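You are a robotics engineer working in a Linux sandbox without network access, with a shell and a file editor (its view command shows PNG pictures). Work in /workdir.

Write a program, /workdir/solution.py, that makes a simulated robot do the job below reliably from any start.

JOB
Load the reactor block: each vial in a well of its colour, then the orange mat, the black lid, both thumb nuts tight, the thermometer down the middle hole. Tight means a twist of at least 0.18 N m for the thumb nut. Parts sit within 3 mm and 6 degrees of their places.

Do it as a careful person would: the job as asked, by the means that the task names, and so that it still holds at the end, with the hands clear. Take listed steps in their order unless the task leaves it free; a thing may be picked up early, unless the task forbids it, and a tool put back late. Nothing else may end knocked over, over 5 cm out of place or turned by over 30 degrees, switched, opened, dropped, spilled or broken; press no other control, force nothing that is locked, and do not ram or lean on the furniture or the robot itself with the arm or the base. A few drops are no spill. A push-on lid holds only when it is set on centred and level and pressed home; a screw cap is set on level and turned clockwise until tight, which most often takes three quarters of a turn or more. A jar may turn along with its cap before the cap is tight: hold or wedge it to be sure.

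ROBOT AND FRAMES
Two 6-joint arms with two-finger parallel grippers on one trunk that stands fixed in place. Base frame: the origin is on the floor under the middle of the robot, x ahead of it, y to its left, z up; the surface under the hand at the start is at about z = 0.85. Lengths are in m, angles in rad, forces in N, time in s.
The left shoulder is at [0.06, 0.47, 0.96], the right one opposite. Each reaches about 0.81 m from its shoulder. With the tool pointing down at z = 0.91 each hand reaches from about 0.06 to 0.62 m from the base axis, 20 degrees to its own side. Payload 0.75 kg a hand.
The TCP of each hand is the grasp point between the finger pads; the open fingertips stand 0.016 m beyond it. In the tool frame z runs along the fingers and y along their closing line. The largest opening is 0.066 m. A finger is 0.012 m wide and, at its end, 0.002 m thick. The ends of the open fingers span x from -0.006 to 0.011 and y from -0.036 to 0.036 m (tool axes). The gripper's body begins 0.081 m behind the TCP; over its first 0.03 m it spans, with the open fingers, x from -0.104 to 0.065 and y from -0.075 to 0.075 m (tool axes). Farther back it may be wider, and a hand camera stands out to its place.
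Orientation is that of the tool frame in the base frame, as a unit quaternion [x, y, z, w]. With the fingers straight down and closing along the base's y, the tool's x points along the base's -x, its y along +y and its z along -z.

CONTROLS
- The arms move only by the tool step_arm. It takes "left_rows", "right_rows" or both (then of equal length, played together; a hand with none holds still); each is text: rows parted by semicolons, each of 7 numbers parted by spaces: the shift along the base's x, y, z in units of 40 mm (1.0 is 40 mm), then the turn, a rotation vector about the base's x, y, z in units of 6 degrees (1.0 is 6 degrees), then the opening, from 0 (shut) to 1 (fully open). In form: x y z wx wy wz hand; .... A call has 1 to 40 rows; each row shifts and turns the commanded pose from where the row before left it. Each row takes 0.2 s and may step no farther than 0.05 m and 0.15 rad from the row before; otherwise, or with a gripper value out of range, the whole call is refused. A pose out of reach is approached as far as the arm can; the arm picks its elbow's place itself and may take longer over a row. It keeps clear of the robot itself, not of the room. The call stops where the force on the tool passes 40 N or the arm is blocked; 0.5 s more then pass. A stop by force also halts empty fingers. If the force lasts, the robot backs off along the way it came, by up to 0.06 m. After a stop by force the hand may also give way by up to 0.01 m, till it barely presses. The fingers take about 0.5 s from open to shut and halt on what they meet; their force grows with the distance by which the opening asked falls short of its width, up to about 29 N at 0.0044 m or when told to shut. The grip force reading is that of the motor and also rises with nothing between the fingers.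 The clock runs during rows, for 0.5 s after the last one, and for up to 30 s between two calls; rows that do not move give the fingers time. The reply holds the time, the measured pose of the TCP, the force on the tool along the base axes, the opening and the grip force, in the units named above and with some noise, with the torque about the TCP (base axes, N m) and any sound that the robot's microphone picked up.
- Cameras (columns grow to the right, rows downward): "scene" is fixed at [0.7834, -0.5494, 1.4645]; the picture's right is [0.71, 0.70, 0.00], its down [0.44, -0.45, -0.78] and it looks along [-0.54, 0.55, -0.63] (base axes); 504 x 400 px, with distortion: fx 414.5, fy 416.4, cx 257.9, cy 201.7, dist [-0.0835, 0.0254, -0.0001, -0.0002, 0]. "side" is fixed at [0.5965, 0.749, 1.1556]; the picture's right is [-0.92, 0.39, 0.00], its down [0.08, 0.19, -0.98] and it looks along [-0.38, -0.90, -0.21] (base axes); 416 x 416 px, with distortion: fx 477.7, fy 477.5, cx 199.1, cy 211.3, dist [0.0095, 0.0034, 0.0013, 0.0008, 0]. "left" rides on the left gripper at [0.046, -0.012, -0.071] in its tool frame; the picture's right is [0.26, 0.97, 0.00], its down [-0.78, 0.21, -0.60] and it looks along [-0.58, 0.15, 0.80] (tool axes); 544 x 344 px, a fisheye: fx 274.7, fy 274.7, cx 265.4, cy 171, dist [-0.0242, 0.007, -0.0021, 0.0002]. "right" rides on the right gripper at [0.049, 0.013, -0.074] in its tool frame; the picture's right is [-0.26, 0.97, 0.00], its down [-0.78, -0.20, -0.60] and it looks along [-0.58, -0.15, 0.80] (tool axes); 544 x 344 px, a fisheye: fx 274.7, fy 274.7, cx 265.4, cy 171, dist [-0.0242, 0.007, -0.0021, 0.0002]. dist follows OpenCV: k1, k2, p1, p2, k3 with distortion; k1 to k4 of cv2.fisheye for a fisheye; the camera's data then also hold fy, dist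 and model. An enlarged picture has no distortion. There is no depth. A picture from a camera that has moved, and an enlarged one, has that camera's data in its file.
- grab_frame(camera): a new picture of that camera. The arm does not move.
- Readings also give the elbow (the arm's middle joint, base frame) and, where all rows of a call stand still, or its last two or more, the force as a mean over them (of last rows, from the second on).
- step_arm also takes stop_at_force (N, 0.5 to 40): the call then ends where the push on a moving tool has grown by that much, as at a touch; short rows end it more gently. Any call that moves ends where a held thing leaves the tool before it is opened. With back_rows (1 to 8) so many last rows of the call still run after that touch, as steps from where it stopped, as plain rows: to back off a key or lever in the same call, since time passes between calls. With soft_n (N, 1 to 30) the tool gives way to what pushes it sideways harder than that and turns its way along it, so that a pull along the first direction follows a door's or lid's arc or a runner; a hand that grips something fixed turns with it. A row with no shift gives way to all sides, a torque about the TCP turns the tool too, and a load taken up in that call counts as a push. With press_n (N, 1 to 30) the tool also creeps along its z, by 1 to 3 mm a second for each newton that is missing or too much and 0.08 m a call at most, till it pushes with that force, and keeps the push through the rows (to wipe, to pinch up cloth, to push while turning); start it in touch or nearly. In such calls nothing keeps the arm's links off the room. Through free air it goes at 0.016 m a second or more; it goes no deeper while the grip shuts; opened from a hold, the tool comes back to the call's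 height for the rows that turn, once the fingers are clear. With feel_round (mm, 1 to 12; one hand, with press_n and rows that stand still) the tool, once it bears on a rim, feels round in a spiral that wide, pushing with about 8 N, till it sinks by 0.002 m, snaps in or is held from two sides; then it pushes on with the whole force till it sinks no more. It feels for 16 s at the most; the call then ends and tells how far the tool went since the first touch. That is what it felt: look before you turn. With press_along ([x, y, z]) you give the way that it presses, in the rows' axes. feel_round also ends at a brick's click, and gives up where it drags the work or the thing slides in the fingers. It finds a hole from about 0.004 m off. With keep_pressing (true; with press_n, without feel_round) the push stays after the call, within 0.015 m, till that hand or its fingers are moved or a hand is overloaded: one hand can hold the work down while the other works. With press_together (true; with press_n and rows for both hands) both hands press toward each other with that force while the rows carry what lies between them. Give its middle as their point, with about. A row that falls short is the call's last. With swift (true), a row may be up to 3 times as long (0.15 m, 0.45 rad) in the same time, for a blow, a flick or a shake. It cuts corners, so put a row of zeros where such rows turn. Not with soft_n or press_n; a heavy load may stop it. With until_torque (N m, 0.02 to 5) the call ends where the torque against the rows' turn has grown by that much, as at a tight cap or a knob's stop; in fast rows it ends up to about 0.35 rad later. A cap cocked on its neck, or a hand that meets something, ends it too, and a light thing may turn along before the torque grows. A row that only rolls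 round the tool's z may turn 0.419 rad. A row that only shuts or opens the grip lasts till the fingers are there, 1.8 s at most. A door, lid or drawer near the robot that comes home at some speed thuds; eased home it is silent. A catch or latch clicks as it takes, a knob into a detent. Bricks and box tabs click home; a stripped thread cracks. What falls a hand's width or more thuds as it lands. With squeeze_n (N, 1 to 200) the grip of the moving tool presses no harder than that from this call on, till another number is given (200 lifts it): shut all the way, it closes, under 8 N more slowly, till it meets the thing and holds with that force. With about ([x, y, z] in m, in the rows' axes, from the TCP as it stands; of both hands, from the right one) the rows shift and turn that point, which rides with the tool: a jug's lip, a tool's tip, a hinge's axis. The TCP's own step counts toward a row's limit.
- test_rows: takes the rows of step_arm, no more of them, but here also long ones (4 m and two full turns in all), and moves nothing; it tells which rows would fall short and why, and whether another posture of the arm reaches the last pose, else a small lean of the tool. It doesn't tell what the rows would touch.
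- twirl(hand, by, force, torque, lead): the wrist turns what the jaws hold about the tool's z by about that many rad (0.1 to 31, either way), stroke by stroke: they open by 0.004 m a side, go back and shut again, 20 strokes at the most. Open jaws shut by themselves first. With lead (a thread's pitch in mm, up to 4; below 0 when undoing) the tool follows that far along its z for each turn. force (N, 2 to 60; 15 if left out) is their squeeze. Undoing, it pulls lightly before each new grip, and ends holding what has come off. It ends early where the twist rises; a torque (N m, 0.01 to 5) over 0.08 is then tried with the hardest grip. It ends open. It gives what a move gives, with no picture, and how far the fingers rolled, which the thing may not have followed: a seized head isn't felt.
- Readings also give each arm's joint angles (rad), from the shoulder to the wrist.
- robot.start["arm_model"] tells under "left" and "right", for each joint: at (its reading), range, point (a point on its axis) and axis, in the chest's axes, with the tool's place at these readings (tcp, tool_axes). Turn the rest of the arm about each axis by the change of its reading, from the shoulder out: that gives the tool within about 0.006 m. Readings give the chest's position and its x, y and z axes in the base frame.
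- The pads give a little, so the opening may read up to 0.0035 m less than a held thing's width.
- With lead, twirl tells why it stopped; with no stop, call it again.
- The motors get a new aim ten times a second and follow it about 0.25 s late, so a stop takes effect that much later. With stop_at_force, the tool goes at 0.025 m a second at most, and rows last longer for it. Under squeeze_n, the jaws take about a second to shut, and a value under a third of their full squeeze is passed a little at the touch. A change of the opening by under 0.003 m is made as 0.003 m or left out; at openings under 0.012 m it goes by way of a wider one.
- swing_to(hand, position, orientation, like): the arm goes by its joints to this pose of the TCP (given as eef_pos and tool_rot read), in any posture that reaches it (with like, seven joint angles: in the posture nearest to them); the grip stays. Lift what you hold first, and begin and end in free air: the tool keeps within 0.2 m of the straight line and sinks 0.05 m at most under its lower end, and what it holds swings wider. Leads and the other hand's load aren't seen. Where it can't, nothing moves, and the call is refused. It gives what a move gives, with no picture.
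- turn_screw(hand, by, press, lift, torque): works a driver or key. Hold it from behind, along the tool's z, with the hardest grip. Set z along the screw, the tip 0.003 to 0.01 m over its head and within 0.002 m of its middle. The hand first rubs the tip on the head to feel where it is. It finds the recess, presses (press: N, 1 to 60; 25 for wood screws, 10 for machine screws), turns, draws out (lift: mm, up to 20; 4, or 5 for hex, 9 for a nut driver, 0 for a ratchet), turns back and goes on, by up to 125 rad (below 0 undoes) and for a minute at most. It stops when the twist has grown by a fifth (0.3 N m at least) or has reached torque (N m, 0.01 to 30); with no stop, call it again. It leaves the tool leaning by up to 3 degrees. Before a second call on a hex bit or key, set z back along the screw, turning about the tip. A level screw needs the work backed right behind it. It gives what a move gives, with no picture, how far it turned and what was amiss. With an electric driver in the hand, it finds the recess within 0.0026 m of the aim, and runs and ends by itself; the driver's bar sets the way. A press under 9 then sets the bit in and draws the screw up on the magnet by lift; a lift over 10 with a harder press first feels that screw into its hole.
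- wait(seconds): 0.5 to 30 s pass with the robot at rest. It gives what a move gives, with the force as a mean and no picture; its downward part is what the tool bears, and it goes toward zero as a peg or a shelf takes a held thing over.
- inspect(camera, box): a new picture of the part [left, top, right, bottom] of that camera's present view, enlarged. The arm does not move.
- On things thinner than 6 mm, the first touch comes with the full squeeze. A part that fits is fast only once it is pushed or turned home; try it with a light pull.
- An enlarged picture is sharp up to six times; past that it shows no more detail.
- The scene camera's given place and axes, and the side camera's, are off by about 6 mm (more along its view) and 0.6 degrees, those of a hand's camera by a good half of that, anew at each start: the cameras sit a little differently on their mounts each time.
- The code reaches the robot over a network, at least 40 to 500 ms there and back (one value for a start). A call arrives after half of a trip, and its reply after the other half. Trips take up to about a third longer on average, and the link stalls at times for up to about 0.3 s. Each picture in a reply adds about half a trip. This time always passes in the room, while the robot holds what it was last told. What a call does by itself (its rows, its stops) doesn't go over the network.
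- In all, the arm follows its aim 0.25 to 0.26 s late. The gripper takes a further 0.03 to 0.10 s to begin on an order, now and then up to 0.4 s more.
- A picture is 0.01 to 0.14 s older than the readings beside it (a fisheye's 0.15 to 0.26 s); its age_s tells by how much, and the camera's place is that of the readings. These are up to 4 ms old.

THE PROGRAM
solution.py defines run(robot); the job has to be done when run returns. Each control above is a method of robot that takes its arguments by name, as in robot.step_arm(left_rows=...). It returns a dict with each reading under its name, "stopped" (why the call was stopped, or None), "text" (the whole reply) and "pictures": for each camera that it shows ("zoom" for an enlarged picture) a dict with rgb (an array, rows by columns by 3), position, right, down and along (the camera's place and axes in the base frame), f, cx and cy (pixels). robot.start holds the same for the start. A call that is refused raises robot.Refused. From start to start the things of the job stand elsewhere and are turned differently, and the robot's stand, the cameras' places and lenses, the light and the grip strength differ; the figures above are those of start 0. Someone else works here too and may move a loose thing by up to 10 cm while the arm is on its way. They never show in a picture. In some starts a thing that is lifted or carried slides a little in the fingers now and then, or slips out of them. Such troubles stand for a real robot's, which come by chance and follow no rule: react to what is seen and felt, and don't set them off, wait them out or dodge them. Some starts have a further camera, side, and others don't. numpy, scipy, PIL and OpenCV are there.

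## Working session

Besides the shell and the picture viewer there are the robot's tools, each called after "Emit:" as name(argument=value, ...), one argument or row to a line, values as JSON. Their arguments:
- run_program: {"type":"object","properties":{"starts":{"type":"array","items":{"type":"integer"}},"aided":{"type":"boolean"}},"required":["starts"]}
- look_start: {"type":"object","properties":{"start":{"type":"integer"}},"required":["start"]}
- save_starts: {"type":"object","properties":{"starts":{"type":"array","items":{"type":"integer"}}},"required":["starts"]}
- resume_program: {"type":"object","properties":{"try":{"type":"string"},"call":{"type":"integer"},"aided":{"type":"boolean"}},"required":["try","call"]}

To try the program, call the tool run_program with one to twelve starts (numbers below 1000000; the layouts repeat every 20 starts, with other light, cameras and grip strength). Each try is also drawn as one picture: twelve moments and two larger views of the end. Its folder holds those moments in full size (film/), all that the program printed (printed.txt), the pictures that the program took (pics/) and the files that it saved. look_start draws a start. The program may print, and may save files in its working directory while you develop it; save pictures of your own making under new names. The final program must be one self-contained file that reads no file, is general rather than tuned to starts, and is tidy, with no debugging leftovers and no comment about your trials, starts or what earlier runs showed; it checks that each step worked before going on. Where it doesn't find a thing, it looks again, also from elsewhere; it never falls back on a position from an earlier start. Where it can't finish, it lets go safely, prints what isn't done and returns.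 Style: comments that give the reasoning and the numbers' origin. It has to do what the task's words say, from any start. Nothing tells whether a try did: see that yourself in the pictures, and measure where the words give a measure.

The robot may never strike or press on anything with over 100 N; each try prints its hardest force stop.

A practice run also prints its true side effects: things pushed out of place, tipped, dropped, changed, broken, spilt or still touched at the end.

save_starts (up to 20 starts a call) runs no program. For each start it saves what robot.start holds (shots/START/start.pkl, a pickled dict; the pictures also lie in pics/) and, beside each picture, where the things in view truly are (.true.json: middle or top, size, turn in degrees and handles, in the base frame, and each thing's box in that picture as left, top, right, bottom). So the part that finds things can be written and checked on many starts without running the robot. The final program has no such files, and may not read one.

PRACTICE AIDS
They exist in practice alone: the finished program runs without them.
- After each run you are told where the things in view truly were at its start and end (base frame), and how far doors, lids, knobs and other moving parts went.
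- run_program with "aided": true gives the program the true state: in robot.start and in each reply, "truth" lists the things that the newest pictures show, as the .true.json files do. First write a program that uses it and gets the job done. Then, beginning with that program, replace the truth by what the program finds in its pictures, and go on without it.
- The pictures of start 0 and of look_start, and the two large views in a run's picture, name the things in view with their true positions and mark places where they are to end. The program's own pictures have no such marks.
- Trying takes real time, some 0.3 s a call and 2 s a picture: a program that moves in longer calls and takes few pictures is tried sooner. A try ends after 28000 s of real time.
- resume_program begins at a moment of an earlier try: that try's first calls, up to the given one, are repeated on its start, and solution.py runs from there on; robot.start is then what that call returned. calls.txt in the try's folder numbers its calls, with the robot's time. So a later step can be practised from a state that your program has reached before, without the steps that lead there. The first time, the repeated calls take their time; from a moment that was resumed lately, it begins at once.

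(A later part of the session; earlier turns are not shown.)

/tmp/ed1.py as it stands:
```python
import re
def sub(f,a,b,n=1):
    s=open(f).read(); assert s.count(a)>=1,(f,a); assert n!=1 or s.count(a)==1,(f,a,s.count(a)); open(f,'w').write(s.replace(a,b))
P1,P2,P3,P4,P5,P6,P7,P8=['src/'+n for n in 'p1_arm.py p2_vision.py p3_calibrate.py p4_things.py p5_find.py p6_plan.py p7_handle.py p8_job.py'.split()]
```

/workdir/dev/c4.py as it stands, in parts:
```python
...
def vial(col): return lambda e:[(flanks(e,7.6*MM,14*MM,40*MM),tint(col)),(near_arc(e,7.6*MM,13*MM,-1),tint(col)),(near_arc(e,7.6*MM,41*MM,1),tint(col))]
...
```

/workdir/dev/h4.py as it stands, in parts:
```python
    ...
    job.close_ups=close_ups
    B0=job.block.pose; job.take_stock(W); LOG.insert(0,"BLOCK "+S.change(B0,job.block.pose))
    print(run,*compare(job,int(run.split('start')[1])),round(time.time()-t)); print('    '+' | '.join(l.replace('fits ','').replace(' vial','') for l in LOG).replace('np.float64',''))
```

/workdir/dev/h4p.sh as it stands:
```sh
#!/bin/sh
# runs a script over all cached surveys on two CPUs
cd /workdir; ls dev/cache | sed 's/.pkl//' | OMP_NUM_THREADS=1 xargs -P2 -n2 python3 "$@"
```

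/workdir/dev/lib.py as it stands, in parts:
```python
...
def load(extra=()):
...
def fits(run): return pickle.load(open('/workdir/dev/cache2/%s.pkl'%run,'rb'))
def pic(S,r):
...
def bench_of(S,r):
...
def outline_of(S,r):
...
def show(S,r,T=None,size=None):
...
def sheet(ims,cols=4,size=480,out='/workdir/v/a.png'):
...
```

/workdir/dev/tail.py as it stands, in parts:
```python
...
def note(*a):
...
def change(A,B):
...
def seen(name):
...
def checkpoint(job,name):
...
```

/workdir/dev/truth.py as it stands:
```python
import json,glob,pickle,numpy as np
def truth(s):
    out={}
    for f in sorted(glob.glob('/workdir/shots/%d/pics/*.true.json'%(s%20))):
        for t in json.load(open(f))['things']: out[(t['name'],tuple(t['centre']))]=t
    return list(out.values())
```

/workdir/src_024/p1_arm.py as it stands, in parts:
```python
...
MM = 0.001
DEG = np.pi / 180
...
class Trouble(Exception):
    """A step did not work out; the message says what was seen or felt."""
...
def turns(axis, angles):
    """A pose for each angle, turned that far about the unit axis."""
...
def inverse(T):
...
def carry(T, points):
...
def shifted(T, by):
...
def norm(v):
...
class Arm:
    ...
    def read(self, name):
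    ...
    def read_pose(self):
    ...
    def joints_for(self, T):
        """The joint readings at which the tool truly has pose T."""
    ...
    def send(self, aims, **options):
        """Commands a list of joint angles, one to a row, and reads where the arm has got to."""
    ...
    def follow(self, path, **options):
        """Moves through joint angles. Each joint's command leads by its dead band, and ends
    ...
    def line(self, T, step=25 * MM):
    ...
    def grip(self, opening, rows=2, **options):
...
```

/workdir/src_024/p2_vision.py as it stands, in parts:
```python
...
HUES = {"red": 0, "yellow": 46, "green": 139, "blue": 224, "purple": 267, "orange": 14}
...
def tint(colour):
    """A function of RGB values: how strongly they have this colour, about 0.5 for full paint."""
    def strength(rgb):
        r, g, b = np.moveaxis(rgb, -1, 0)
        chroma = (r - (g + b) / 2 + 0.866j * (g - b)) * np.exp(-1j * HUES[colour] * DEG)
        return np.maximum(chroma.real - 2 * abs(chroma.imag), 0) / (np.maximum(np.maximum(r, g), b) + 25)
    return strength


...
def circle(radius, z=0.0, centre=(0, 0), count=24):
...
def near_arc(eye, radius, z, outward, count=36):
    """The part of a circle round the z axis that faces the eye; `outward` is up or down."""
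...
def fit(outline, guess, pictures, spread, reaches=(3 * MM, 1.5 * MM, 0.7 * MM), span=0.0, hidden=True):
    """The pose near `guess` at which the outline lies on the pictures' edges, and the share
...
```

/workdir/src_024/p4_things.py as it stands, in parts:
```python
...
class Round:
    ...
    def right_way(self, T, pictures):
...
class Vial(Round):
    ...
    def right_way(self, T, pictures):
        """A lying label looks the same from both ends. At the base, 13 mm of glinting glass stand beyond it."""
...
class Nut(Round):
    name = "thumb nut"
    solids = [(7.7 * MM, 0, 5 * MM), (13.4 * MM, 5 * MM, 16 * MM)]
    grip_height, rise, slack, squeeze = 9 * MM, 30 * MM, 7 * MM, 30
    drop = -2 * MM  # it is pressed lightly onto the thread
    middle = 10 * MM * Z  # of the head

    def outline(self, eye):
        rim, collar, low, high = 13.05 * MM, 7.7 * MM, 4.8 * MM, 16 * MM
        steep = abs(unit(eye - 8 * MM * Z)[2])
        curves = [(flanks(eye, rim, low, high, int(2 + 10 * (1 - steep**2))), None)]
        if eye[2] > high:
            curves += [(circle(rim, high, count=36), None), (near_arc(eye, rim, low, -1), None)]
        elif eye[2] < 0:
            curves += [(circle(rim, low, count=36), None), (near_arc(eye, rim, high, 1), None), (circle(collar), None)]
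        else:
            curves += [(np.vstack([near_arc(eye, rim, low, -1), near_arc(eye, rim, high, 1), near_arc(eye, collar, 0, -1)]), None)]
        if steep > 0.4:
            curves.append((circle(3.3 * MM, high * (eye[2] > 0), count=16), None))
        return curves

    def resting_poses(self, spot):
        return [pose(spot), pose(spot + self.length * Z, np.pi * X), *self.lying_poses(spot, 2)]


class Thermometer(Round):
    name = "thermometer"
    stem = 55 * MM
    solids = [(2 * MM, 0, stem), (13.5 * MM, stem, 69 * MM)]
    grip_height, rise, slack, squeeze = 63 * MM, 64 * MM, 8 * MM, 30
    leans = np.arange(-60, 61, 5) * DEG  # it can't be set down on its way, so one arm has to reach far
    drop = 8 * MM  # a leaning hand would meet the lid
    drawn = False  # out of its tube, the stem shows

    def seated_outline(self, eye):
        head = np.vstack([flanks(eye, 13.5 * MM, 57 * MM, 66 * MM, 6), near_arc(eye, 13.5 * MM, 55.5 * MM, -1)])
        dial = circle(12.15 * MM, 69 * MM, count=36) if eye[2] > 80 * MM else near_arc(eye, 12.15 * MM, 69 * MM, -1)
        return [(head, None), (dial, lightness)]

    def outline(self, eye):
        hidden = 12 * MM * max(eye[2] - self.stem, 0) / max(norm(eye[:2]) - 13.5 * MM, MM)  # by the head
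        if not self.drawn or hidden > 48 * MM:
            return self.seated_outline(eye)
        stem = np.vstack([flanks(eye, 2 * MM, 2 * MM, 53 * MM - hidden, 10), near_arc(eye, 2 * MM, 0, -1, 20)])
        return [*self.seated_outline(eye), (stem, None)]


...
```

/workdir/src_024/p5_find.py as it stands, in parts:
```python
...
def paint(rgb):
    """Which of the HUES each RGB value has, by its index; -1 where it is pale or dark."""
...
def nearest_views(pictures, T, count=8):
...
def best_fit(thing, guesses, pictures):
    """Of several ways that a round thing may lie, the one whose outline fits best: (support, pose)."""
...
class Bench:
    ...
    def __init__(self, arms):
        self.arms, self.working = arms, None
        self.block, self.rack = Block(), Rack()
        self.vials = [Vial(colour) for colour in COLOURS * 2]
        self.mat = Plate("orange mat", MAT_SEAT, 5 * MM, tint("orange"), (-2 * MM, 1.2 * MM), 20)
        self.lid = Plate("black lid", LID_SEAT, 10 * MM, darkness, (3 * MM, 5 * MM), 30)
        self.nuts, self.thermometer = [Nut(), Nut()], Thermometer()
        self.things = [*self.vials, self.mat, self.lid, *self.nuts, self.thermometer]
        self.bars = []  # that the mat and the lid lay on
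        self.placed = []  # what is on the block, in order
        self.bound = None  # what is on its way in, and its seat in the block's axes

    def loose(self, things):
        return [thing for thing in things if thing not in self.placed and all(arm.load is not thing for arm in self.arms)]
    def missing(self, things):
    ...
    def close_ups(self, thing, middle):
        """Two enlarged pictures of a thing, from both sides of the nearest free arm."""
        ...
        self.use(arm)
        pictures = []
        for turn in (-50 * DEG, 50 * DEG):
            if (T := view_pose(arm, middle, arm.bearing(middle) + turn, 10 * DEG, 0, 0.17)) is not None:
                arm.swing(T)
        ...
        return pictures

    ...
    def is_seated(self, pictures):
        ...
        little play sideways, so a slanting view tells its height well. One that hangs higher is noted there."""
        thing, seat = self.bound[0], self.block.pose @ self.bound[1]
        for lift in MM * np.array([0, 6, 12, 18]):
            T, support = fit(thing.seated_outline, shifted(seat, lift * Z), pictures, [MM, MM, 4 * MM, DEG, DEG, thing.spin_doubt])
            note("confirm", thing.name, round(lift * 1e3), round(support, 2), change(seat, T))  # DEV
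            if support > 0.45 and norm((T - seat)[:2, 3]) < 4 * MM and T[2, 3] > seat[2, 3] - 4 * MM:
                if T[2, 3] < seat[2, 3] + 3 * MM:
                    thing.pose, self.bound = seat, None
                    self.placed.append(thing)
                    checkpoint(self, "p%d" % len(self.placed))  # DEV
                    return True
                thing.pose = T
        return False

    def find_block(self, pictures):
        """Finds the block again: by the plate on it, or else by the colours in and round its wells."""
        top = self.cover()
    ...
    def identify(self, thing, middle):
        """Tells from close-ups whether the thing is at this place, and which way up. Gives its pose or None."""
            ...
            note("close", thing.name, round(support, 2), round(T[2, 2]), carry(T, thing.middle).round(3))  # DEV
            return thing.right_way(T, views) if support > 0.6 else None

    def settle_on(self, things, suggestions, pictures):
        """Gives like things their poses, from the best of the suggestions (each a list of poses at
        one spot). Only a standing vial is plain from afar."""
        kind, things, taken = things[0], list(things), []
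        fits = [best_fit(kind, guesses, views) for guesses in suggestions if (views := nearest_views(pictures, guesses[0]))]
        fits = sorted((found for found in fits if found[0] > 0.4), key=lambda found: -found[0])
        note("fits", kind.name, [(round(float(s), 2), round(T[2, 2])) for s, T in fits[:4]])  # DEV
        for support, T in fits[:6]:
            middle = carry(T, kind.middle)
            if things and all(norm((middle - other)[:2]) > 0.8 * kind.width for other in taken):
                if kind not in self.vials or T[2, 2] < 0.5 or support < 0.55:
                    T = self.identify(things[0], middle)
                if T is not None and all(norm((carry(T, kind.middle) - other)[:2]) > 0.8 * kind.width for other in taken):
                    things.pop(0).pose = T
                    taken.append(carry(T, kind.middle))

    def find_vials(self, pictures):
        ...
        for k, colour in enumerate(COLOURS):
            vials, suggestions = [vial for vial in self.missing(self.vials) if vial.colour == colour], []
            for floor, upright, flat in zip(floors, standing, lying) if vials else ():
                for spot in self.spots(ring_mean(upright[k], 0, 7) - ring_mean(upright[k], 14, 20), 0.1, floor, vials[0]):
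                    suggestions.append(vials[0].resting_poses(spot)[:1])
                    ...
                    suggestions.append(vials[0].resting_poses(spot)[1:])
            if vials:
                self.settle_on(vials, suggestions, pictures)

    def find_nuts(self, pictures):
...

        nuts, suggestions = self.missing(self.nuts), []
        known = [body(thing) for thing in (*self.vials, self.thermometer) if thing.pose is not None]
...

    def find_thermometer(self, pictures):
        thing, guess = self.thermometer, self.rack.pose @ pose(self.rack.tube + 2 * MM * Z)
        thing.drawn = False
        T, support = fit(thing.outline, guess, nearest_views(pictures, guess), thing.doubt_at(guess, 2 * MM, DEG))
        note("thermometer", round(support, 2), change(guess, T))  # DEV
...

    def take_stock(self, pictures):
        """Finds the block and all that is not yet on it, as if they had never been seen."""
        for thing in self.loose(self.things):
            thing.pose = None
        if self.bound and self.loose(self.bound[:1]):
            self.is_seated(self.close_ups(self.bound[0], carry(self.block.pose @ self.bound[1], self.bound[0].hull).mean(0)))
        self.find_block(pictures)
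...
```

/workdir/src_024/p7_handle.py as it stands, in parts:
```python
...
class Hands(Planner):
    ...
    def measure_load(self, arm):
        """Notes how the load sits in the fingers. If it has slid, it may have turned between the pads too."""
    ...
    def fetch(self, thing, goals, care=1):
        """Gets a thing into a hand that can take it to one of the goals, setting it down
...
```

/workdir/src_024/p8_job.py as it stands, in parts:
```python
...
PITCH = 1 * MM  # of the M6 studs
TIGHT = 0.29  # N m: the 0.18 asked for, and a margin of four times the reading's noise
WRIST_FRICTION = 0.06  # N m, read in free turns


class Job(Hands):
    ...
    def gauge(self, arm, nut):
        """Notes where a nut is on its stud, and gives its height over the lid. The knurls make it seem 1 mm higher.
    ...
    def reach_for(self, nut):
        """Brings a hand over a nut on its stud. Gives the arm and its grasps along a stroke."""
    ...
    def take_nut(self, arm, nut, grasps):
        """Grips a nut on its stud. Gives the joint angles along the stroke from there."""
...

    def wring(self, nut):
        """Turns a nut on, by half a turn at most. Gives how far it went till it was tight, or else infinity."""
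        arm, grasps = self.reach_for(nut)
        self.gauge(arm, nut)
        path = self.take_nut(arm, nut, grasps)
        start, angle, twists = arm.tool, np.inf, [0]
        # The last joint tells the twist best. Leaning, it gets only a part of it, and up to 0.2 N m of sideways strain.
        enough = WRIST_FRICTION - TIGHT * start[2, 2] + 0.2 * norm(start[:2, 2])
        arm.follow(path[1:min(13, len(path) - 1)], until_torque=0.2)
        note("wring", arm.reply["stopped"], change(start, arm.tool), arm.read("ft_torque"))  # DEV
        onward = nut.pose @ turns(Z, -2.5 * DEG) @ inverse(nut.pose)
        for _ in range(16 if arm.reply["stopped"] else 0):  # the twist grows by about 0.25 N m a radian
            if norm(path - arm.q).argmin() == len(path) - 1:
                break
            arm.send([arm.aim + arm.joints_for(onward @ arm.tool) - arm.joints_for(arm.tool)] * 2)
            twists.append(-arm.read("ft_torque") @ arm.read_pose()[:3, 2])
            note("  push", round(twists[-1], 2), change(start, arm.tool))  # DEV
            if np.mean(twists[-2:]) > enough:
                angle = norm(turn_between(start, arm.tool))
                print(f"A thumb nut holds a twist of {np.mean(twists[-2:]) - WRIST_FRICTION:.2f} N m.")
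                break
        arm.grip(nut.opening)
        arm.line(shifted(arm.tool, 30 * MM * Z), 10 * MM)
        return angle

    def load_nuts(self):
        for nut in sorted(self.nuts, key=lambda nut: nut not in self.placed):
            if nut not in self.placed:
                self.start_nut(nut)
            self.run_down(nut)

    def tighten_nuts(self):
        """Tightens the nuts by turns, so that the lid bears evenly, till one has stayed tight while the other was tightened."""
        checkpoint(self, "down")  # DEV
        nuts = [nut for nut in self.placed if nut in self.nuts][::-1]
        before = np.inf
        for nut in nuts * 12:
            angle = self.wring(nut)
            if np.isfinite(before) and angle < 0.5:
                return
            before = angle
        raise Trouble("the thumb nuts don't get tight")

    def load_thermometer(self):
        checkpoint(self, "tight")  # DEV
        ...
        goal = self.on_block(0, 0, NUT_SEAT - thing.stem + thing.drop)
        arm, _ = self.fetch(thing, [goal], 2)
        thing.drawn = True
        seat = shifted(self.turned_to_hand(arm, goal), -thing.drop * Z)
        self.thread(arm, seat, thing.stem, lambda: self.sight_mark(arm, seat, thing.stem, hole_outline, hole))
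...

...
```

View /workdir/v/a.png

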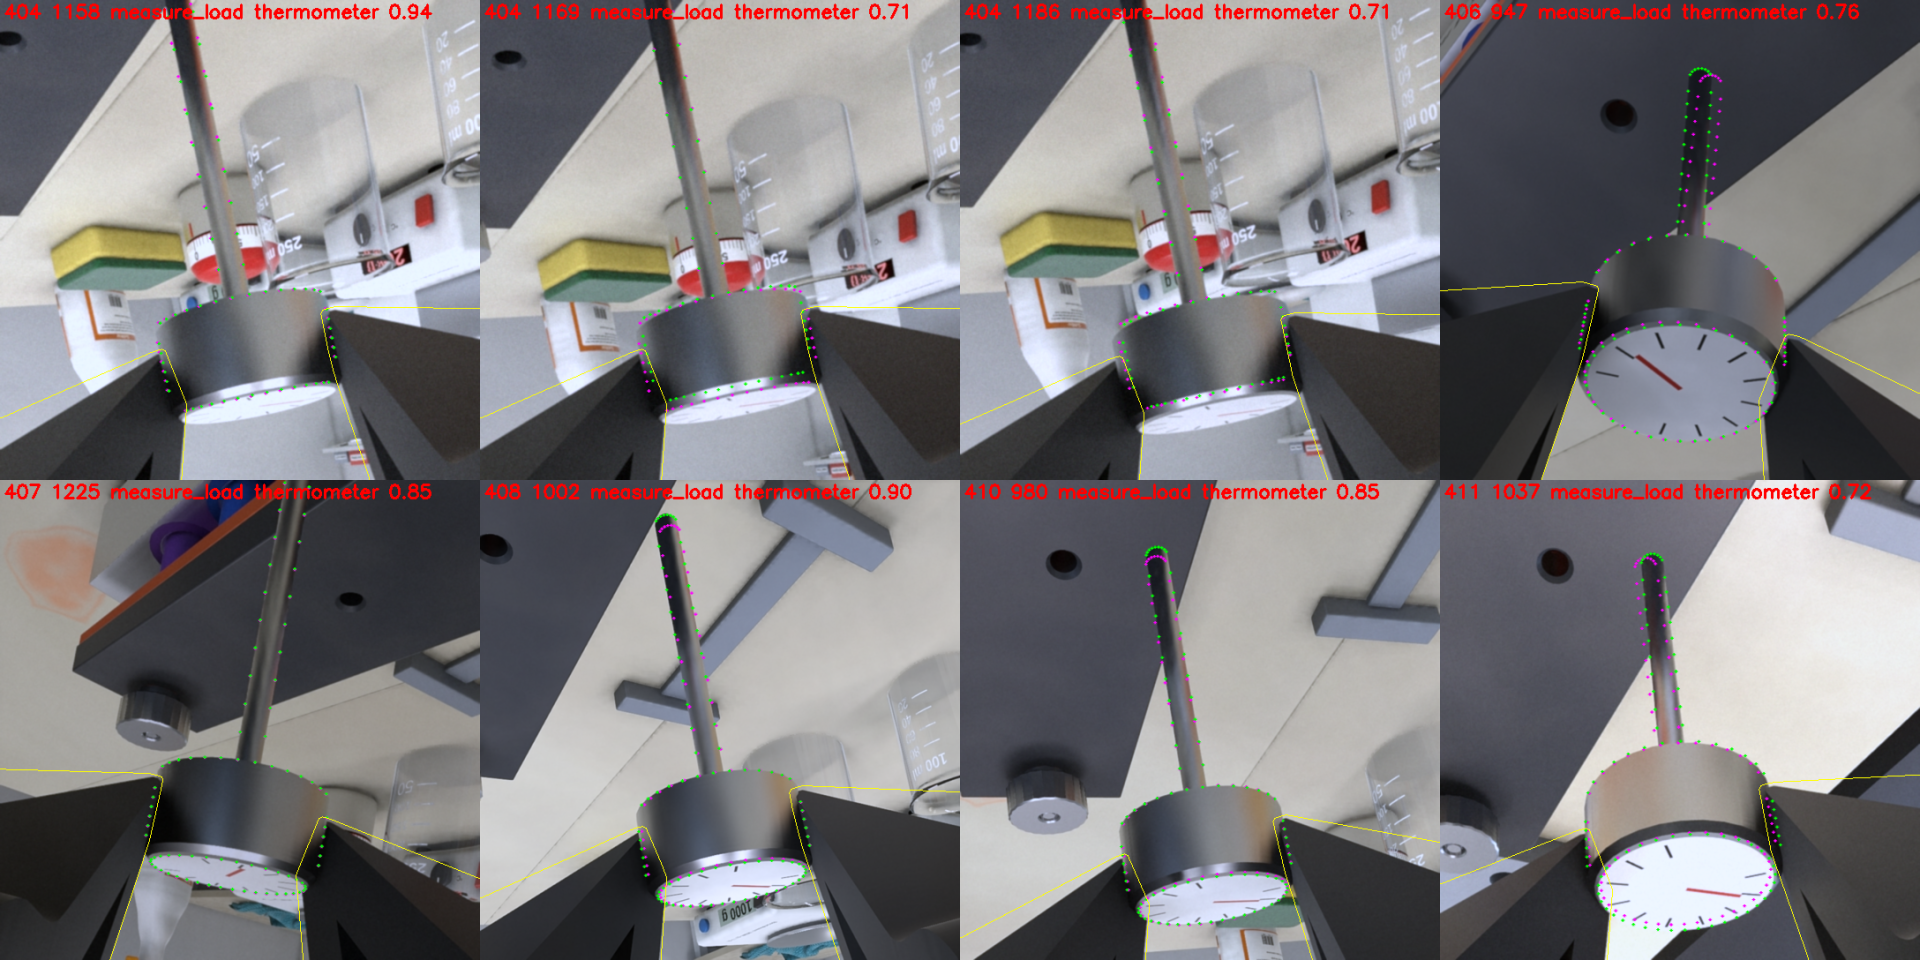

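```bash
cd /workdir; cat > /tmp/e30.py <<'E'
exec(open('/tmp/ed1.py').read())
# thermometer outline
sub(P4,'''        dial = circle(12.15 * MM, 69 * MM, count=36) if eye[2] > 80 * MM else near_arc(eye, 12.15 * MM, 69 * MM, -1)
        return [(head, None), (dial, lightness)]''','''        return [(head, None), (circle(12.15 * MM, 69 * MM, count=36), lightness)]  # the dial's oval tells the tilt''')
sub(P4,"    leans = np.arange(-60, 61, 5) * DEG  # it can't","    leans = np.arange(-60, 61, 5) * DEG  # it can't")
# colours
sub(P2,'''    """A function of RGB values: how strongly they have this colour, about 0.5 for full paint."""
    def strength(rgb):
        r, g, b = np.moveaxis(rgb, -1, 0)
        chroma = (r - (g + b) / 2 + 0.866j * (g - b)) * np.exp(-1j * HUES[colour] * DEG)
        return np.maximum(chroma.real - 2 * abs(chroma.imag), 0) / (np.maximum(np.maximum(r, g), b) + 25)''',
'''    """A function of RGB values: how strongly they have this colour, about 0.5 for full paint.
    An overexposed paint changes its hue by up to 35 degrees (blue to cyan, purple to pink)."""
    def strength(rgb):
        r, g, b = np.moveaxis(rgb, -1, 0)
        top = np.maximum(np.maximum(r, g), b)
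        chroma = (r - (g + b) / 2 + 0.866j * (g - b)) * np.exp(-1j * HUES[colour] * DEG)
        return np.maximum(chroma.real - np.where(top > 235, KK2, KK1) * abs(chroma.imag), 0) / (top + 25)''')
E
python3 /tmp/e30.py; cat /tmp/replay.txt; cat > dev/t2.py <<'E'
from lib import *
S=load(); S.KK1,S.KK2=2,2; LOG=[]; S.note=lambda *a:LOG.append(a); ims=[]
for f in sorted(glob.glob('/workdir/dev/cache2/02*')):
    R=[r for r in pickle.load(open(f,'rb')) if r['name']=='thermometer' and r['who']=='measure_load']; held=None; done=set()
    for r in R:
        if r['file'] in done: continue
        done.add(r['file']); b=bench_of(S,r); p=pic(S,r); t=b.thermometer
        if held is None or not r['drawn']: held=S.inverse(p.tool)@r['guess']
        if len(sys.argv)>1: t.drawn=True
        arm=types.SimpleNamespace(look=lambda pts:p,load=t,held=held,tool=p.tool,grips=lambda t:True)
        try: b.measure_load(arm)
        except S.Trouble as e: print(e)
        held=arm.held; print(f[-7:-4],r['call'],*LOG[-1][2:],'old',round(max(q['support'] for q in R if q['file']==r['file']),2))
        if '404' in f: ims.append(show(S,dict(r,drawn=t.drawn),t.pose))
sheet(ims,4,480)
E
timeout 300 python3 dev/t2.py
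```

```text
024_start406 120 978 979
024_start407 151 1253 1254
024_start408 119 1026 1027
024_start410 119 1004 1005
024_start411 129 1061 1062
024_start414 130 1159 1160
301 1262 0.77 -1.0 0.4 0.9 / 0.4 -0.4 -0.3 pad [-0.2 -0.7 60.3] 0.77 old 0.82
301 1268 0.83 1.5 -0.8 -1.1 / 0.7 1.6 -0.4 pad [-0.2 -0.9 60.2] 0.83 old 0.84
301 1314 0.79 0.0 0.4 -0.1 / -0.3 -0.0 0.2 pad [-0.1 -1.  60.2] 0.79 old 0.73
301 1362 0.85 0.0 0.3 -0.1 / -0.2 -0.1 0.1 pad [-0.1 -1.1 60.1] 0.85 old 0.84
301 1417 0.81 -0.1 0.3 0.0 / -0.3 -0.1 0.2 pad [-0.1 -1.2 60.1] 0.81 old 0.8
301 1466 0.73 0.2 0.1 -0.2 / -0.1 -0.0 0.1 pad [ 0.1 -1.5 60. ] 0.73 old 0.74
302 1121 0.84 -0.1 0.8 1.5 / -0.8 0.6 -0.7 pad [ 0.   0.4 61.9] 0.84 old 0.84
302 1127 0.89 3.5 3.4 4.6 / -2.1 4.3 -1.9 pad [ 0.   1.2 63.6] 0.89 old 0.82
302 1174 0.71 0.5 0.5 -0.2 / -0.3 0.5 -0.2 pad [ 0.2  1.  63.2] 0.71 old 0.89
302 1226 0.81 -0.4 -0.4 -0.7 / 0.1 -0.8 0.2 pad [ 0.1  1.  62.8] 0.81 old 1.0
302 1277 0.93 -0.8 -3.0 -0.2 / 2.0 -0.4 1.5 pad [-0.   0.6 62.9] 0.93 old 0.87
302 1330 0.92 1.4 0.8 3.6 / -0.5 2.3 -0.4 pad [-0.2  1.2 65.1] 0.92 old 0.98
304 1034 0.87 -0.7 -0.9 1.1 / 0.5 0.2 0.6 pad [ 0.   0.5 60.6] 0.87 old 0.87
304 1040 0.8 -0.5 0.6 0.4 / -0.3 -0.1 -0.3 pad [-0.1  0.4 61.2] 0.8 old 0.8
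304 1091 0.73 0.6 1.1 0.2 / -0.6 0.6 -0.7 pad [-0.2  0.6 60.9] 0.73 old 0.73
304 1143 0.87 -0.3 -0.9 -0.9 / 0.4 -0.4 0.5 pad [ 0.1  0.8 60.6] 0.87 old 0.89
304 1194 0.7 0.2 1.1 0.5 / -0.5 0.4 -0.7 pad [-0.   0.9 60.8] 0.7 old 0.7
304 1249 0.87 -0.7 -1.0 -0.4 / 0.5 -0.5 0.6 pad [ 0.2  0.9 61. ] 0.87 old 0.89
305 1138 0.88 -0.5 -1.6 1.6 / 0.3 0.4 0.3 pad [ 0.2  0.9 57.9] 0.88 old 0.91
307 1579 1.0 0.1 1.3 1.4 / -0.5 0.6 -0.6 pad [-0.1  1.4 57.2] 1.0 old 1.0
309 1098 0.91 -0.4 -1.6 1.5 / 0.7 0.9 0.8 pad [-0.2  0.2 60.5] 0.91 old 0.91
309 1105 0.77 -0.7 -0.1 0.5 / 0.0 -0.2 0.0 pad [-0.2  0.1 61.3] 0.77 old 0.93
309 1166 0.91 0.3 -0.0 -0.5 / -0.0 0.1 -0.0 pad [-0.1  0.3 60.7] 0.91 old 0.93
309 1216 0.91 -0.3 -0.0 -0.1 / 0.0 -0.1 0.0 pad [-0.   0.4 60.8] 0.91 old 0.91
309 1276 0.89 -0.2 0.2 -0.1 / -0.1 -0.1 -0.1 pad [ 0.1  0.6 60.9] 0.89 old 0.89
309 1325 0.93 -0.2 0.1 -0.1 / -0.1 0.0 -0.1 pad [ 0.2  0.7 61. ] 0.93 old 0.91
312 1238 0.79 -1.0 -0.6 2.4 / 0.2 0.6 0.3 pad [ 0.3  0.4 65.7] 0.79 old 0.81
312 1243 0.86 -0.9 0.7 -1.1 / -0.3 -1.1 -0.4 pad [ 0.2  0.6 65.7] 0.86 old 0.85
312 1294 0.8 -0.3 0.5 -0.8 / -0.3 -0.6 -0.4 pad [ 0.4  0.7 65.4] 0.8 old 0.81
312 1344 0.63 -0.1 0.0 0.2 / -0.0 0.0 -0.0 pad [ 0.4  0.7 65.6] 0.63 old 0.78
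312 1391 0.77 -0.4 0.0 0.5 / -0.1 -0.2 -0.2 pad [ 0.2  0.3 66.3] 0.77 old 0.82
312 1441 0.81 0.0 -0.1 -0.3 / 0.1 0.0 0.2 pad [ 0.3  0.5 66.1] 0.81 old 0.89
313 1112 0.67 -2.8 2.0 1.3 / -1.3 -2.7 0.8 pad [-0.1 -1.1 62.2] 0.67 old 0.65
313 1117 0.62 1.3 -1.6 0.7 / 1.3 1.7 -0.7 pad [-0.4 -0.2 63.5] 0.62 old 0.64
316 1226 0.87 -0.4 -1.2 2.3 / 0.7 0.9 0.8 pad [-0.2  0.2 60.5] 0.87 old 0.87
316 1232 0.82 -1.6 0.6 -1.3 / -0.3 -1.8 -0.4 pad [-0.3  0.4 60.8] 0.82 old 0.83
316 1289 0.76 -0.7 -1.3 1.4 / 0.8 0.1 1.0 pad [-0.5  0.  62.2] 0.76 old 0.82
316 1341 0.86 -0.6 0.2 3.2 / -0.2 1.4 -0.2 pad [-0.6 -0.4 64.8] 0.86 old 0.79
316 1394 0.89 4.6 -0.1 6.0 / 0.0 6.2 -0.0 pad [-0.7 -0.9 65.8] 0.34 old 0.87
316 1441 0.77 1.3 -0.2 -2.4 / 0.3 -0.2 0.3 pad [-0.8 -0.4 63.1] 0.77 old 0.91
317 2716 0.93 -0.2 0.4 0.5 / -0.5 -0.1 -0.3 pad [ 0.  -0.4 60.8] 0.93 old 0.93
317 2724 0.9 0.5 0.9 1.6 / -0.6 0.9 -0.4 pad [ 0.  -0.1 62. ] 0.9 old 0.8
317 2778 0.86 0.4 0.6 -0.2 / -0.5 0.4 -0.3 pad [ 0.1 -0.2 61.6] 0.86 old 0.78
319 1228 0.86 -0.4 0.1 0.1 / 0.6 0.6 -0.5 pad [-0.2  0.2 61.3] 0.86 old 0.84
319 1240 0.88 0.3 -0.6 -0.3 / 0.5 0.2 -0.4 pad [-0.3 -0.  61.3] 0.88 old 0.91
404 1153 0.65 -0.6 0.1 -0.4 / -0.3 0.3 0.3 pad [-0.8 -0.9 63.3] 0.65 old 0.83
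404 1158 0.85 0.6 -0.4 -0.7 / 0.2 0.6 -0.3 pad [-0.6 -0.7 63.3] 0.85 old 0.94
404 1169 0.85 0.3 -0.1 -0.5 / 0.1 0.4 -0.1 pad [-0.5 -0.6 63.3] 0.85 old 0.71
404 1186 0.83 -0.3 -0.2 0.1 / 0.1 -0.3 -0.1 pad [-0.4 -0.5 63.1] 0.83 old 0.71
406 940 0.93 1.2 2.0 0.2 / -0.2 1.5 0.1 pad [ 1.2  1.4 65.3] 0.93 old 0.93
406 947 0.76 0.6 -2.1 -0.5 / 1.8 0.6 -0.7 pad [ 1.   1.4 65.1] 0.76 old 0.76
407 1219 0.7 -0.7 -1.1 0.9 / 0.8 -0.3 -1.0 pad [-0.7  1.3 63.1] 0.7 old 0.78
407 1225 0.85 0.1 -0.0 -0.0 / 0.0 0.1 -0.0 pad [-0.7  1.3 63.2] 0.85 old 0.85
408 996 0.8 -2.5 0.9 1.8 / -0.3 -1.9 0.3 pad [-0.2 -0.4 62.1] 0.8 old 0.8
408 1002 0.9 1.7 0.1 -2.2 / -0.1 1.3 0.1 pad [ 0.5  0.8 61.7] 0.9 old 0.9
410 974 0.83 -1.9 -0.4 1.1 / 0.4 -1.4 -0.3 pad [-0.6 -0.5 64.3] 0.83 old 0.83
410 980 0.85 1.5 0.8 -1.6 / -0.5 1.2 0.4 pad [ 0.1  0.1 64. ] 0.85 old 0.85
411 1032 0.54 -0.7 -0.2 2.3 / -0.9 0.3 0.5 pad [-2.1 -1.4 65. ] 0.54 old 0.62
411 1037 0.72 0.5 1.6 -3.1 / -0.8 -0.8 0.5 pad [ 0.3  0.2 62.5] 0.72 old 0.72
414 1127 0.83 -1.3 -0.2 1.1 / 0.2 -0.7 -0.2 pad [-2.5 -2.1 62. ] 0.83 old 0.83
414 1132 0.85 1.7 0.8 -2.0 / -0.4 1.4 0.4 pad [-1.6 -1.5 61.5] 0.85 old 0.85
```

```bash
cd /workdir; sleep 240; cat /tmp/replay.txt; cat > dev/t3.py <<'E'
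from lib import *
S=load(); S.note=lambda *a:None
from collections import defaultdict
for run in sys.argv[1:]:
  R=[r for r in fits(run) if (r['name'].endswith(('vial','mat','block'))) and r['who']!='gauge']; done=set(); D=defaultdict(list)
  for r in R:
    if r['file'] in done or not os.path.exists(r['file']): continue
    done.add(r['file']); p=pic(S,r); o=outline_of(S,r); row=[]
    if p.rgb.shape[:2]!=p.open.shape or r['call']>1100: continue
    for S.KK1,S.KK2 in((2,2),(1,1),(1,.6),(.7,.7)):
        T,s=S.fit(o,r['guess'],[p],r['spread'],**r['k']); row+=[s,S.norm((T-r['T'])[:3,3])*1e3]
    D[r['who'],r['name'].split()[-1]].append(row)
  for k,v in sorted(D.items()): v=np.array(v); print(run[-3:],k,len(v),'min sup',v[:,::2].min(0),'mean',v[:,::2].mean(0),'max move',v[:,1::2].max(0))
E
echo 024_start403 024_start411 024_start410 024_start408 | OMP_NUM_THREADS=1 timeout 300 xargs -P2 -n1 python3 dev/t3.py
```

```text
024_start406 120 978 979
024_start407 151 1253 1254
024_start408 119 1026 1027
024_start410 119 1004 1005
024_start411 129 1061 1062
024_start414 130 1159 1160
024_start415 131 1130 1131
024_start417 127 1110 1111
410 ('check', 'mat') 1 min sup [0.91 0.9  0.9  0.9 ] mean [0.91 0.9  0.9  0.9 ] max move [0.   0.02 0.02 0.02]
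410 ('check', 'vial') 18 min sup [0.94 0.96 0.96 0.96] mean [0.98 0.98 0.98 0.98] max move [0.   0.36 0.36 0.37]
410 ('is_seated', 'mat') 1 min sup [0.81 0.81 0.81 0.81] mean [0.81 0.81 0.81 0.81] max move [0.   0.1  0.1  0.13]
410 ('is_seated', 'vial') 10 min sup [0.87 0.92 0.92 0.91] mean [0.98 0.98 0.98 0.98] max move [0.   0.2  0.2  0.25]
410 ('measure_load', 'mat') 2 min sup [0.81 0.81 0.81 0.81] mean [0.85 0.85 0.85 0.85] max move [0.   0.05 0.05 0.05]
410 ('measure_load', 'vial') 28 min sup [0.97 0.97 0.97 0.97] mean [1. 1. 1. 1.] max move [0.   0.56 0.56 0.84]
410 ('sight_block', 'block') 11 min sup [0.97 0.97 0.97 0.96] mean [0.99 0.99 0.99 0.99] max move [0.   0.11 0.11 0.15]
410 ('sight_block', 'mat') 1 min sup [0.65 0.69 0.69 0.7 ] mean [0.65 0.69 0.69 0.7 ] max move [0.   0.16 0.16 0.2 ]
411 ('check', 'mat') 1 min sup [0.93 0.92 0.92 0.93] mean [0.93 0.92 0.92 0.93] max move [0.   0.05 0.05 0.06]
411 ('check', 'vial') 20 min sup [0.92 0.92 0.92 0.92] mean [0.96 0.96 0.96 0.96] max move [0.   0.91 0.91 1.09]
411 ('is_seated', 'mat') 1 min sup [0.83 0.83 0.83 0.83] mean [0.83 0.83 0.83 0.83] max move [0.   0.01 0.01 0.03]
411 ('is_seated', 'vial') 10 min sup [0.92 0.92 0.92 0.92] mean [0.98 0.98 0.98 0.97] max move [0.   0.26 0.26 0.26]
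411 ('measure_load', 'mat') 2 min sup [0.78 0.78 0.78 0.78] mean [0.82 0.82 0.82 0.82] max move [0.   0.05 0.05 0.02]
411 ('measure_load', 'vial') 30 min sup [0.97 0.97 0.97 0.97] mean [0.99 0.99 0.99 0.99] max move [0.   0.78 0.78 1.01]
411 ('sight_block', 'block') 11 min sup [0.97 0.95 0.97 0.95] mean [0.99 0.98 0.99 0.98] max move [0.   0.09 0.09 0.12]
411 ('sight_block', 'mat') 1 min sup [0.74 0.75 0.75 0.75] mean [0.74 0.75 0.75 0.75] max move [0.   0.13 0.13 0.23]
408 ('check', 'mat') 1 min sup [0.89 0.91 0.91 0.91] mean [0.89 0.91 0.91 0.91] max move [0.   0.02 0.02 0.02]
408 ('check', 'vial') 22 min sup [0.92 0.92 0.92 0.92] mean [0.96 0.95 0.95 0.95] max move [0.   0.3  0.3  0.36]
408 ('is_seated', 'mat') 1 min sup [0.82 0.82 0.82 0.82] mean [0.82 0.82 0.82 0.82] max move [0.   0.11 0.11 0.15]
408 ('is_seated', 'vial') 10 min sup [0.92 0.92 0.92 0.92] mean [0.97 0.97 0.97 0.97] max move [0.   0.18 0.18 0.27]
408 ('measure_load', 'mat') 2 min sup [0.83 0.83 0.83 0.84] mean [0.83 0.83 0.83 0.84] max move [0.   0.04 0.04 0.05]
408 ('measure_load', 'vial') 32 min sup [0.97 0.97 0.97 0.97] mean [0.99 0.99 0.99 0.99] max move [0.   0.56 0.56 0.59]
408 ('sight_block', 'block') 11 min sup [0.97 0.95 0.95 0.95] mean [0.99 0.98 0.98 0.98] max move [0.   0.13 0.13 0.18]
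408 ('sight_block', 'mat') 1 min sup [0.69 0.71 0.71 0.7 ] mean [0.69 0.71 0.71 0.7 ] max move [0.   0.03 0.03 0.05]Traceback (most recent call last):
  File "/workdir/dev/t3.py", line 5, in <module>
    R=[r for r in fits(run) if (r['name'].endswith(('vial','mat','block'))) and r['who']!='gauge']; done=set(); D=defaultdict(list)
                  ~~~~^^^^^
  File "/workdir/dev/lib.py", line 96, in fits
    def fits(run): return pickle.load(open('/workdir/dev/cache2/%s.pkl'%run,'rb'))
                                      ~~~~^^^^^^^^^^^^^^^^^^^^^^^^^^^^^^^^^^^^^^^
FileNotFoundError: [Errno 2] No such file or directory: '/workdir/dev/cache2/024_start403.pkl'
```

```bash
cd /workdir; pkill -f replay.py; cat > /tmp/e31.py <<'E'
exec(open('/tmp/ed1.py').read())
sub(P2,"np.where(top > 235, KK2, KK1)","np.where(top > 240, 0.6, 2)")
# ---- seat check
sub(P5,'''        thing, seat = self.bound[0], self.block.pose @ self.bound[1]
        for lift in MM * np.array([0, 6, 12, 18]):
            T, support = fit(thing.seated_outline, shifted(seat, lift * Z), pictures, [MM, MM, 4 * MM, DEG, DEG, thing.spin_doubt])
            note("confirm", thing.name, round(lift * 1e3), round(support, 2), change(seat, T))  # DEV
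            if support > 0.45 and norm((T - seat)[:2, 3]) < 4 * MM and T[2, 3] > seat[2, 3] - 4 * MM:
                if T[2, 3] < seat[2, 3] + 3 * MM:
                    thing.pose, self.bound = seat, None
                    self.placed.append(thing)
                    checkpoint(self, "p%d" % len(self.placed))  # DEV
                    return True
                thing.pose = T
        return False
''','''        thing, seat = self.bound[0], self.block.pose @ self.bound[1]
        best = 0.5  # true fits reach 0.63 at least, chance ones stay under this
        for lift in MM * np.arange(0, 31, 6):
            tilt = DEG * (1 + lift / (10 * MM))
            T, support = fit(thing.seated_outline, shifted(seat, lift * Z), pictures, [MM, MM, 4 * MM, tilt, tilt, thing.spin_doubt])
            note("confirm", thing.name, round(lift * 1e3), round(support, 2), change(seat, T))  # DEV
            if support > best and norm((T - seat)[:2, 3]) < 4 * MM and T[2, 3] > seat[2, 3] - 4 * MM:
                best, thing.pose = support + 0.1, seat if T[2, 3] < seat[2, 3] + 3 * MM else T
        if thing.pose is not seat:
            return False
        self.placed.append(thing)
        self.bound = None
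        checkpoint(self, "p%d" % len(self.placed))  # DEV
        return True
''')
# ---- finder
sub(P5,"            return thing.right_way(T, views) if support > 0.6 else None","            return thing.right_way(T, views) if support > 0.5 else None")
sub(P5,'''        """Gives like things their poses, from the best of the suggestions (each a list of poses at
        one spot). Only a standing vial is plain from afar."""
        kind, things, taken = things[0], list(things), []
        fits = [best_fit(kind, guesses, views) for guesses in suggestions if (views := nearest_views(pictures, guesses[0]))]
        fits = sorted((found for found in fits if found[0] > 0.4), key=lambda found: -found[0])
        note("fits", kind.name, [(round(float(s), 2), round(T[2, 2])) for s, T in fits[:4]])  # DEV
        for support, T in fits[:6]:
            middle = carry(T, kind.middle)
            if things and all(norm((middle - other)[:2]) > 0.8 * kind.width for other in taken):
                if kind not in self.vials or T[2, 2] < 0.5 or support < 0.55:
                    T = self.identify(things[0], middle)
                if T is not None and all(norm((carry(T, kind.middle) - other)[:2]) > 0.8 * kind.width for other in taken):
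                    things.pop(0).pose = T
                    taken.append(carry(T, kind.middle))
''','''        """Gives the missing ones of like things their poses, from the best of the suggestions (each
        a list of poses at one spot). Only a standing vial is plain from afar."""
        def vacant(T, *more):
            taken = [carry(thing.pose, kind.middle) for thing in things if thing.pose is not None]
            return all(norm((carry(T, kind.middle) - other)[:2]) > 0.8 * kind.width for other in (*taken, *more))

        kind, looks = things[0], 4
        fits = [best_fit(kind, guesses, views) for guesses in suggestions if (views := nearest_views(pictures, guesses[0]))]
        fits = sorted((found for found in fits if found[0] > 0.25), key=lambda found: -found[0])
        note("fits", kind.name, [(round(float(s), 2), round(T[2, 2])) for s, T in fits[:4]])  # DEV
        for support, T in fits:
            if looks and self.missing(things) and vacant(T, *self.ruled_out[kind.name]):
                if kind not in self.vials or T[2, 2] < 0.5 or support < 0.55:
                    middle = carry(T, kind.middle)
                    if (T := self.identify(kind, middle)) is None:
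                        self.ruled_out[kind.name].append(middle)
                        looks -= 1
                if T is not None and vacant(T):
                    self.missing(things)[0].pose = T
''')
sub(P5,'''            vials, suggestions = [vial for vial in self.missing(self.vials) if vial.colour == colour], []
            for floor, upright, flat in zip(floors, standing, lying) if vials else ():
''','''            vials, suggestions = [vial for vial in self.vials if vial.colour == colour], []
            if not self.missing(vials):
                continue
            for floor, upright, flat in zip(floors, standing, lying):
''')
sub(P5,'''            if vials:
                self.settle_on(vials, suggestions, pictures)
''','''            self.settle_on(vials, suggestions, pictures)
''')
sub(P5,"        nuts, suggestions = self.missing(self.nuts), []","        nuts, suggestions = self.nuts, []")
sub(P5,'''        thing.drawn = False
        T, support = fit(thing.outline, guess,''','''        T, support = fit(thing.seated_outline, guess,''')
sub(P5,'''    def take_stock(self, pictures):
        """Finds the block and all that is not yet on it, as if they had never been seen."""
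        for thing in self.loose(self.things):
            thing.pose = None
        if self.bound and self.loose(self.bound[:1]):
''','''    def forget(self):
        """After a mishap, nothing loose is taken to be where it was."""
        self.ruled_out = {thing.name: [] for thing in self.things}
        for thing in self.loose(self.things):
            thing.pose = None

    def take_stock(self, pictures):
        """Finds the block again, and whatever is missing."""
        if self.bound and self.missing(self.bound[:1]):
''')
sub(P5,'''        self.bound = None  # what is on its way in, and its seat in the block's axes
''','''        self.bound = None  # what is on its way in, and its seat in the block's axes
        self.ruled_out = {}  # for each name, the places where close-ups showed no such thing
''')
sub(P8,'''        pictures = []
        for _ in range(3):
''','''        self.forget()
        pictures = []
        for _ in range(3):
''')
sub(P8,'''        arm, _ = self.fetch(thing, [goal], 2)
        thing.drawn = True
''','''        thing.drawn = not self.loose([thing])
        arm, _ = self.fetch(thing, [goal], 2)
        thing.drawn = True
''')
# ---- tightening
sub(P8,'''TIGHT = 0.29  # N m: the 0.18 asked for, and a margin of four times the reading's noise
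WRIST_FRICTION = 0.06  # N m, read in free turns
''','''TIGHT = 0.2  # N m: the 0.18 asked for, and a tenth more
WRIST_FRICTION, TWIST_NOISE = 0.06, 0.035  # N m, read in free turns
''')
a=open(P8).read(); i=a.index('    def wring(self, nut):'); j=a.index('    def load_nuts(self):')
a=a[:i]+'''    def wring(self, nut):
        """Turns a nut on, by half a turn at most. Gives whether it is tight. The twist is kept low:
        from about 0.3 N m on, weak fingers roll off the nut or the block turns on the bench."""
        arm, grasps = self.reach_for(nut)
        self.gauge(arm, nut)
        path = self.take_nut(arm, nut, grasps)
        start, tight, twists = arm.tool, False, []
        middle = carry(nut.pose, nut.middle)
        # The last joint tells the twist best. Leaning, it gets only a part of it, and up to 0.2 N m of sideways strain.
        enough = WRIST_FRICTION - TIGHT * start[2, 2] + 0.2 * norm(start[:2, 2])
        arm.follow(path[1:min(13, len(path) - 1)], until_torque=0.2)
        note("wring", arm.reply["stopped"], change(start, arm.tool), arm.read("ft_torque"))  # DEV
        onward = nut.pose @ turns(Z, -2.5 * DEG) @ inverse(nut.pose)
        for _ in range(16 if arm.reply["stopped"] else 0):  # the twist grows by about 0.25 N m a radian
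            strayed = norm(carry(arm.tool @ inverse(start), middle) - middle)
            if tight or strayed > 4 * MM or norm(path - arm.q).argmin() == len(path) - 1:
                break
            arm.send([arm.aim + arm.joints_for(onward @ arm.tool) - arm.joints_for(arm.tool)] * 2)
            twists.append(-arm.read("ft_torque") @ arm.read_pose()[:3, 2])
            note("  push", round(twists[-1], 2), change(start, arm.tool), round(strayed * 1e3, 1))  # DEV
            # The mean of the last few readings has to pass the mark by three times its own noise.
            tight = any(np.mean(twists[-n:]) - 3 * TWIST_NOISE / np.sqrt(n) > enough for n in range(1, len(twists) + 1))
        if tight:
            print(f"A thumb nut holds a twist of {np.mean(twists[-2:]) - WRIST_FRICTION:.2f} N m.")
        arm.grip(nut.opening)
        arm.line(shifted(arm.tool, 30 * MM * Z), 10 * MM)
        return tight

'''+a[j:]
i=a.index('    def tighten_nuts(self):'); j=a.index('    def load_thermometer(self):')
a=a[:i]+'''    def tighten_nuts(self):
        """Tightens the nuts by turns, so that the lid bears evenly. One eases the other, so each is brought up tight twice."""
        checkpoint(self, "down")  # DEV
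        nuts = [nut for nut in self.placed if nut in self.nuts][::-1]
        for nut in nuts * 12:
            if nut.tightened == min(other.tightened for other in nuts) < 2:
                nut.tightened += self.wring(nut)
        if min(nut.tightened for nut in nuts) < 2:
            raise Trouble("the thumb nuts don't get tight")

'''+a[j:]
open(P8,'w').write(a)
sub(P4,'''    middle = 10 * MM * Z  # of the head
''','''    middle = 10 * MM * Z  # of the head
    tightened = 0  # times
''')
E
python3 /tmp/e31.py; grep -n "is_seated" src/*.py; sed -i 's/B0=job.block.pose; job.take_stock(W)/B0=job.block.pose; job.forget(); job.take_stock(W)/' dev/h4.py; (timeout 570 dev/h4p.sh dev/h4.py > /tmp/h4.txt 2>&1; grep -v "^    " /tmp/h4.txt)
```

```text
src/p5_find.py:156:    def is_seated(self, pictures):
src/p5_find.py:288:            self.is_seated(self.close_ups(self.bound[0], carry(self.block.pose @ self.bound[1], self.bound[0].hull).mean(0)))
src/p8_job.py:81:        if not self.is_seated([arm.look(body(thing, BLOCK_TOP))]):
010_start25 [] 3.5 20
010_start26 [] 2.8 18
010_start20 [] 3.0 22
010_start24 [] 3.2 19
010_start37 ['BAD yellow vial [-103. -209.    2.] tilt 1/0'] 3.1 20
010_start38 [] 2.8 19
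010_start33 [] 3.7 22
010_start34 ['BAD yellow vial [ 35. 135.   3.] tilt 0/0'] 3.2 23
010_start39 [] 3.8 22
011_start57 ['BAD yellow vial [-102. -209.    2.] tilt 1/0', 'BAD thumb nut [ 0.  1. -4.] tilt 0/180'] 3.1 20
018_start40 [] 2.6 22
018_start46 [] 3.9 23
018_start58 [] 3.9 22
018_start63 [] 3.1 18
024_start400 [] 4.2 22
024_start403 ['MISSING thermometer'] 2.9 17
024_start404 [] 4.4 19
024_start406 [] 3.0 21
024_start407 ['BAD green vial [ 144. -109.    5.] tilt 4/0'] 3.0 21
024_start408 [] 3.1 21
024_start410 [] 3.4 22
024_start411 [] 5.8 20
024_start414 ['BAD yellow vial [ 35. 134.   3.] tilt 0/0'] 3.0 22
024_start415 [] 3.5 23
024_start417 ['BAD yellow vial [-102. -209.    2.] tilt 1/0'] 3.1 22
024_start418 ['MISSING green vial', 'BAD purple vial [ -63. -131.    2.] tilt 0/0', 'MISSING green vial'] 3.5 21
```

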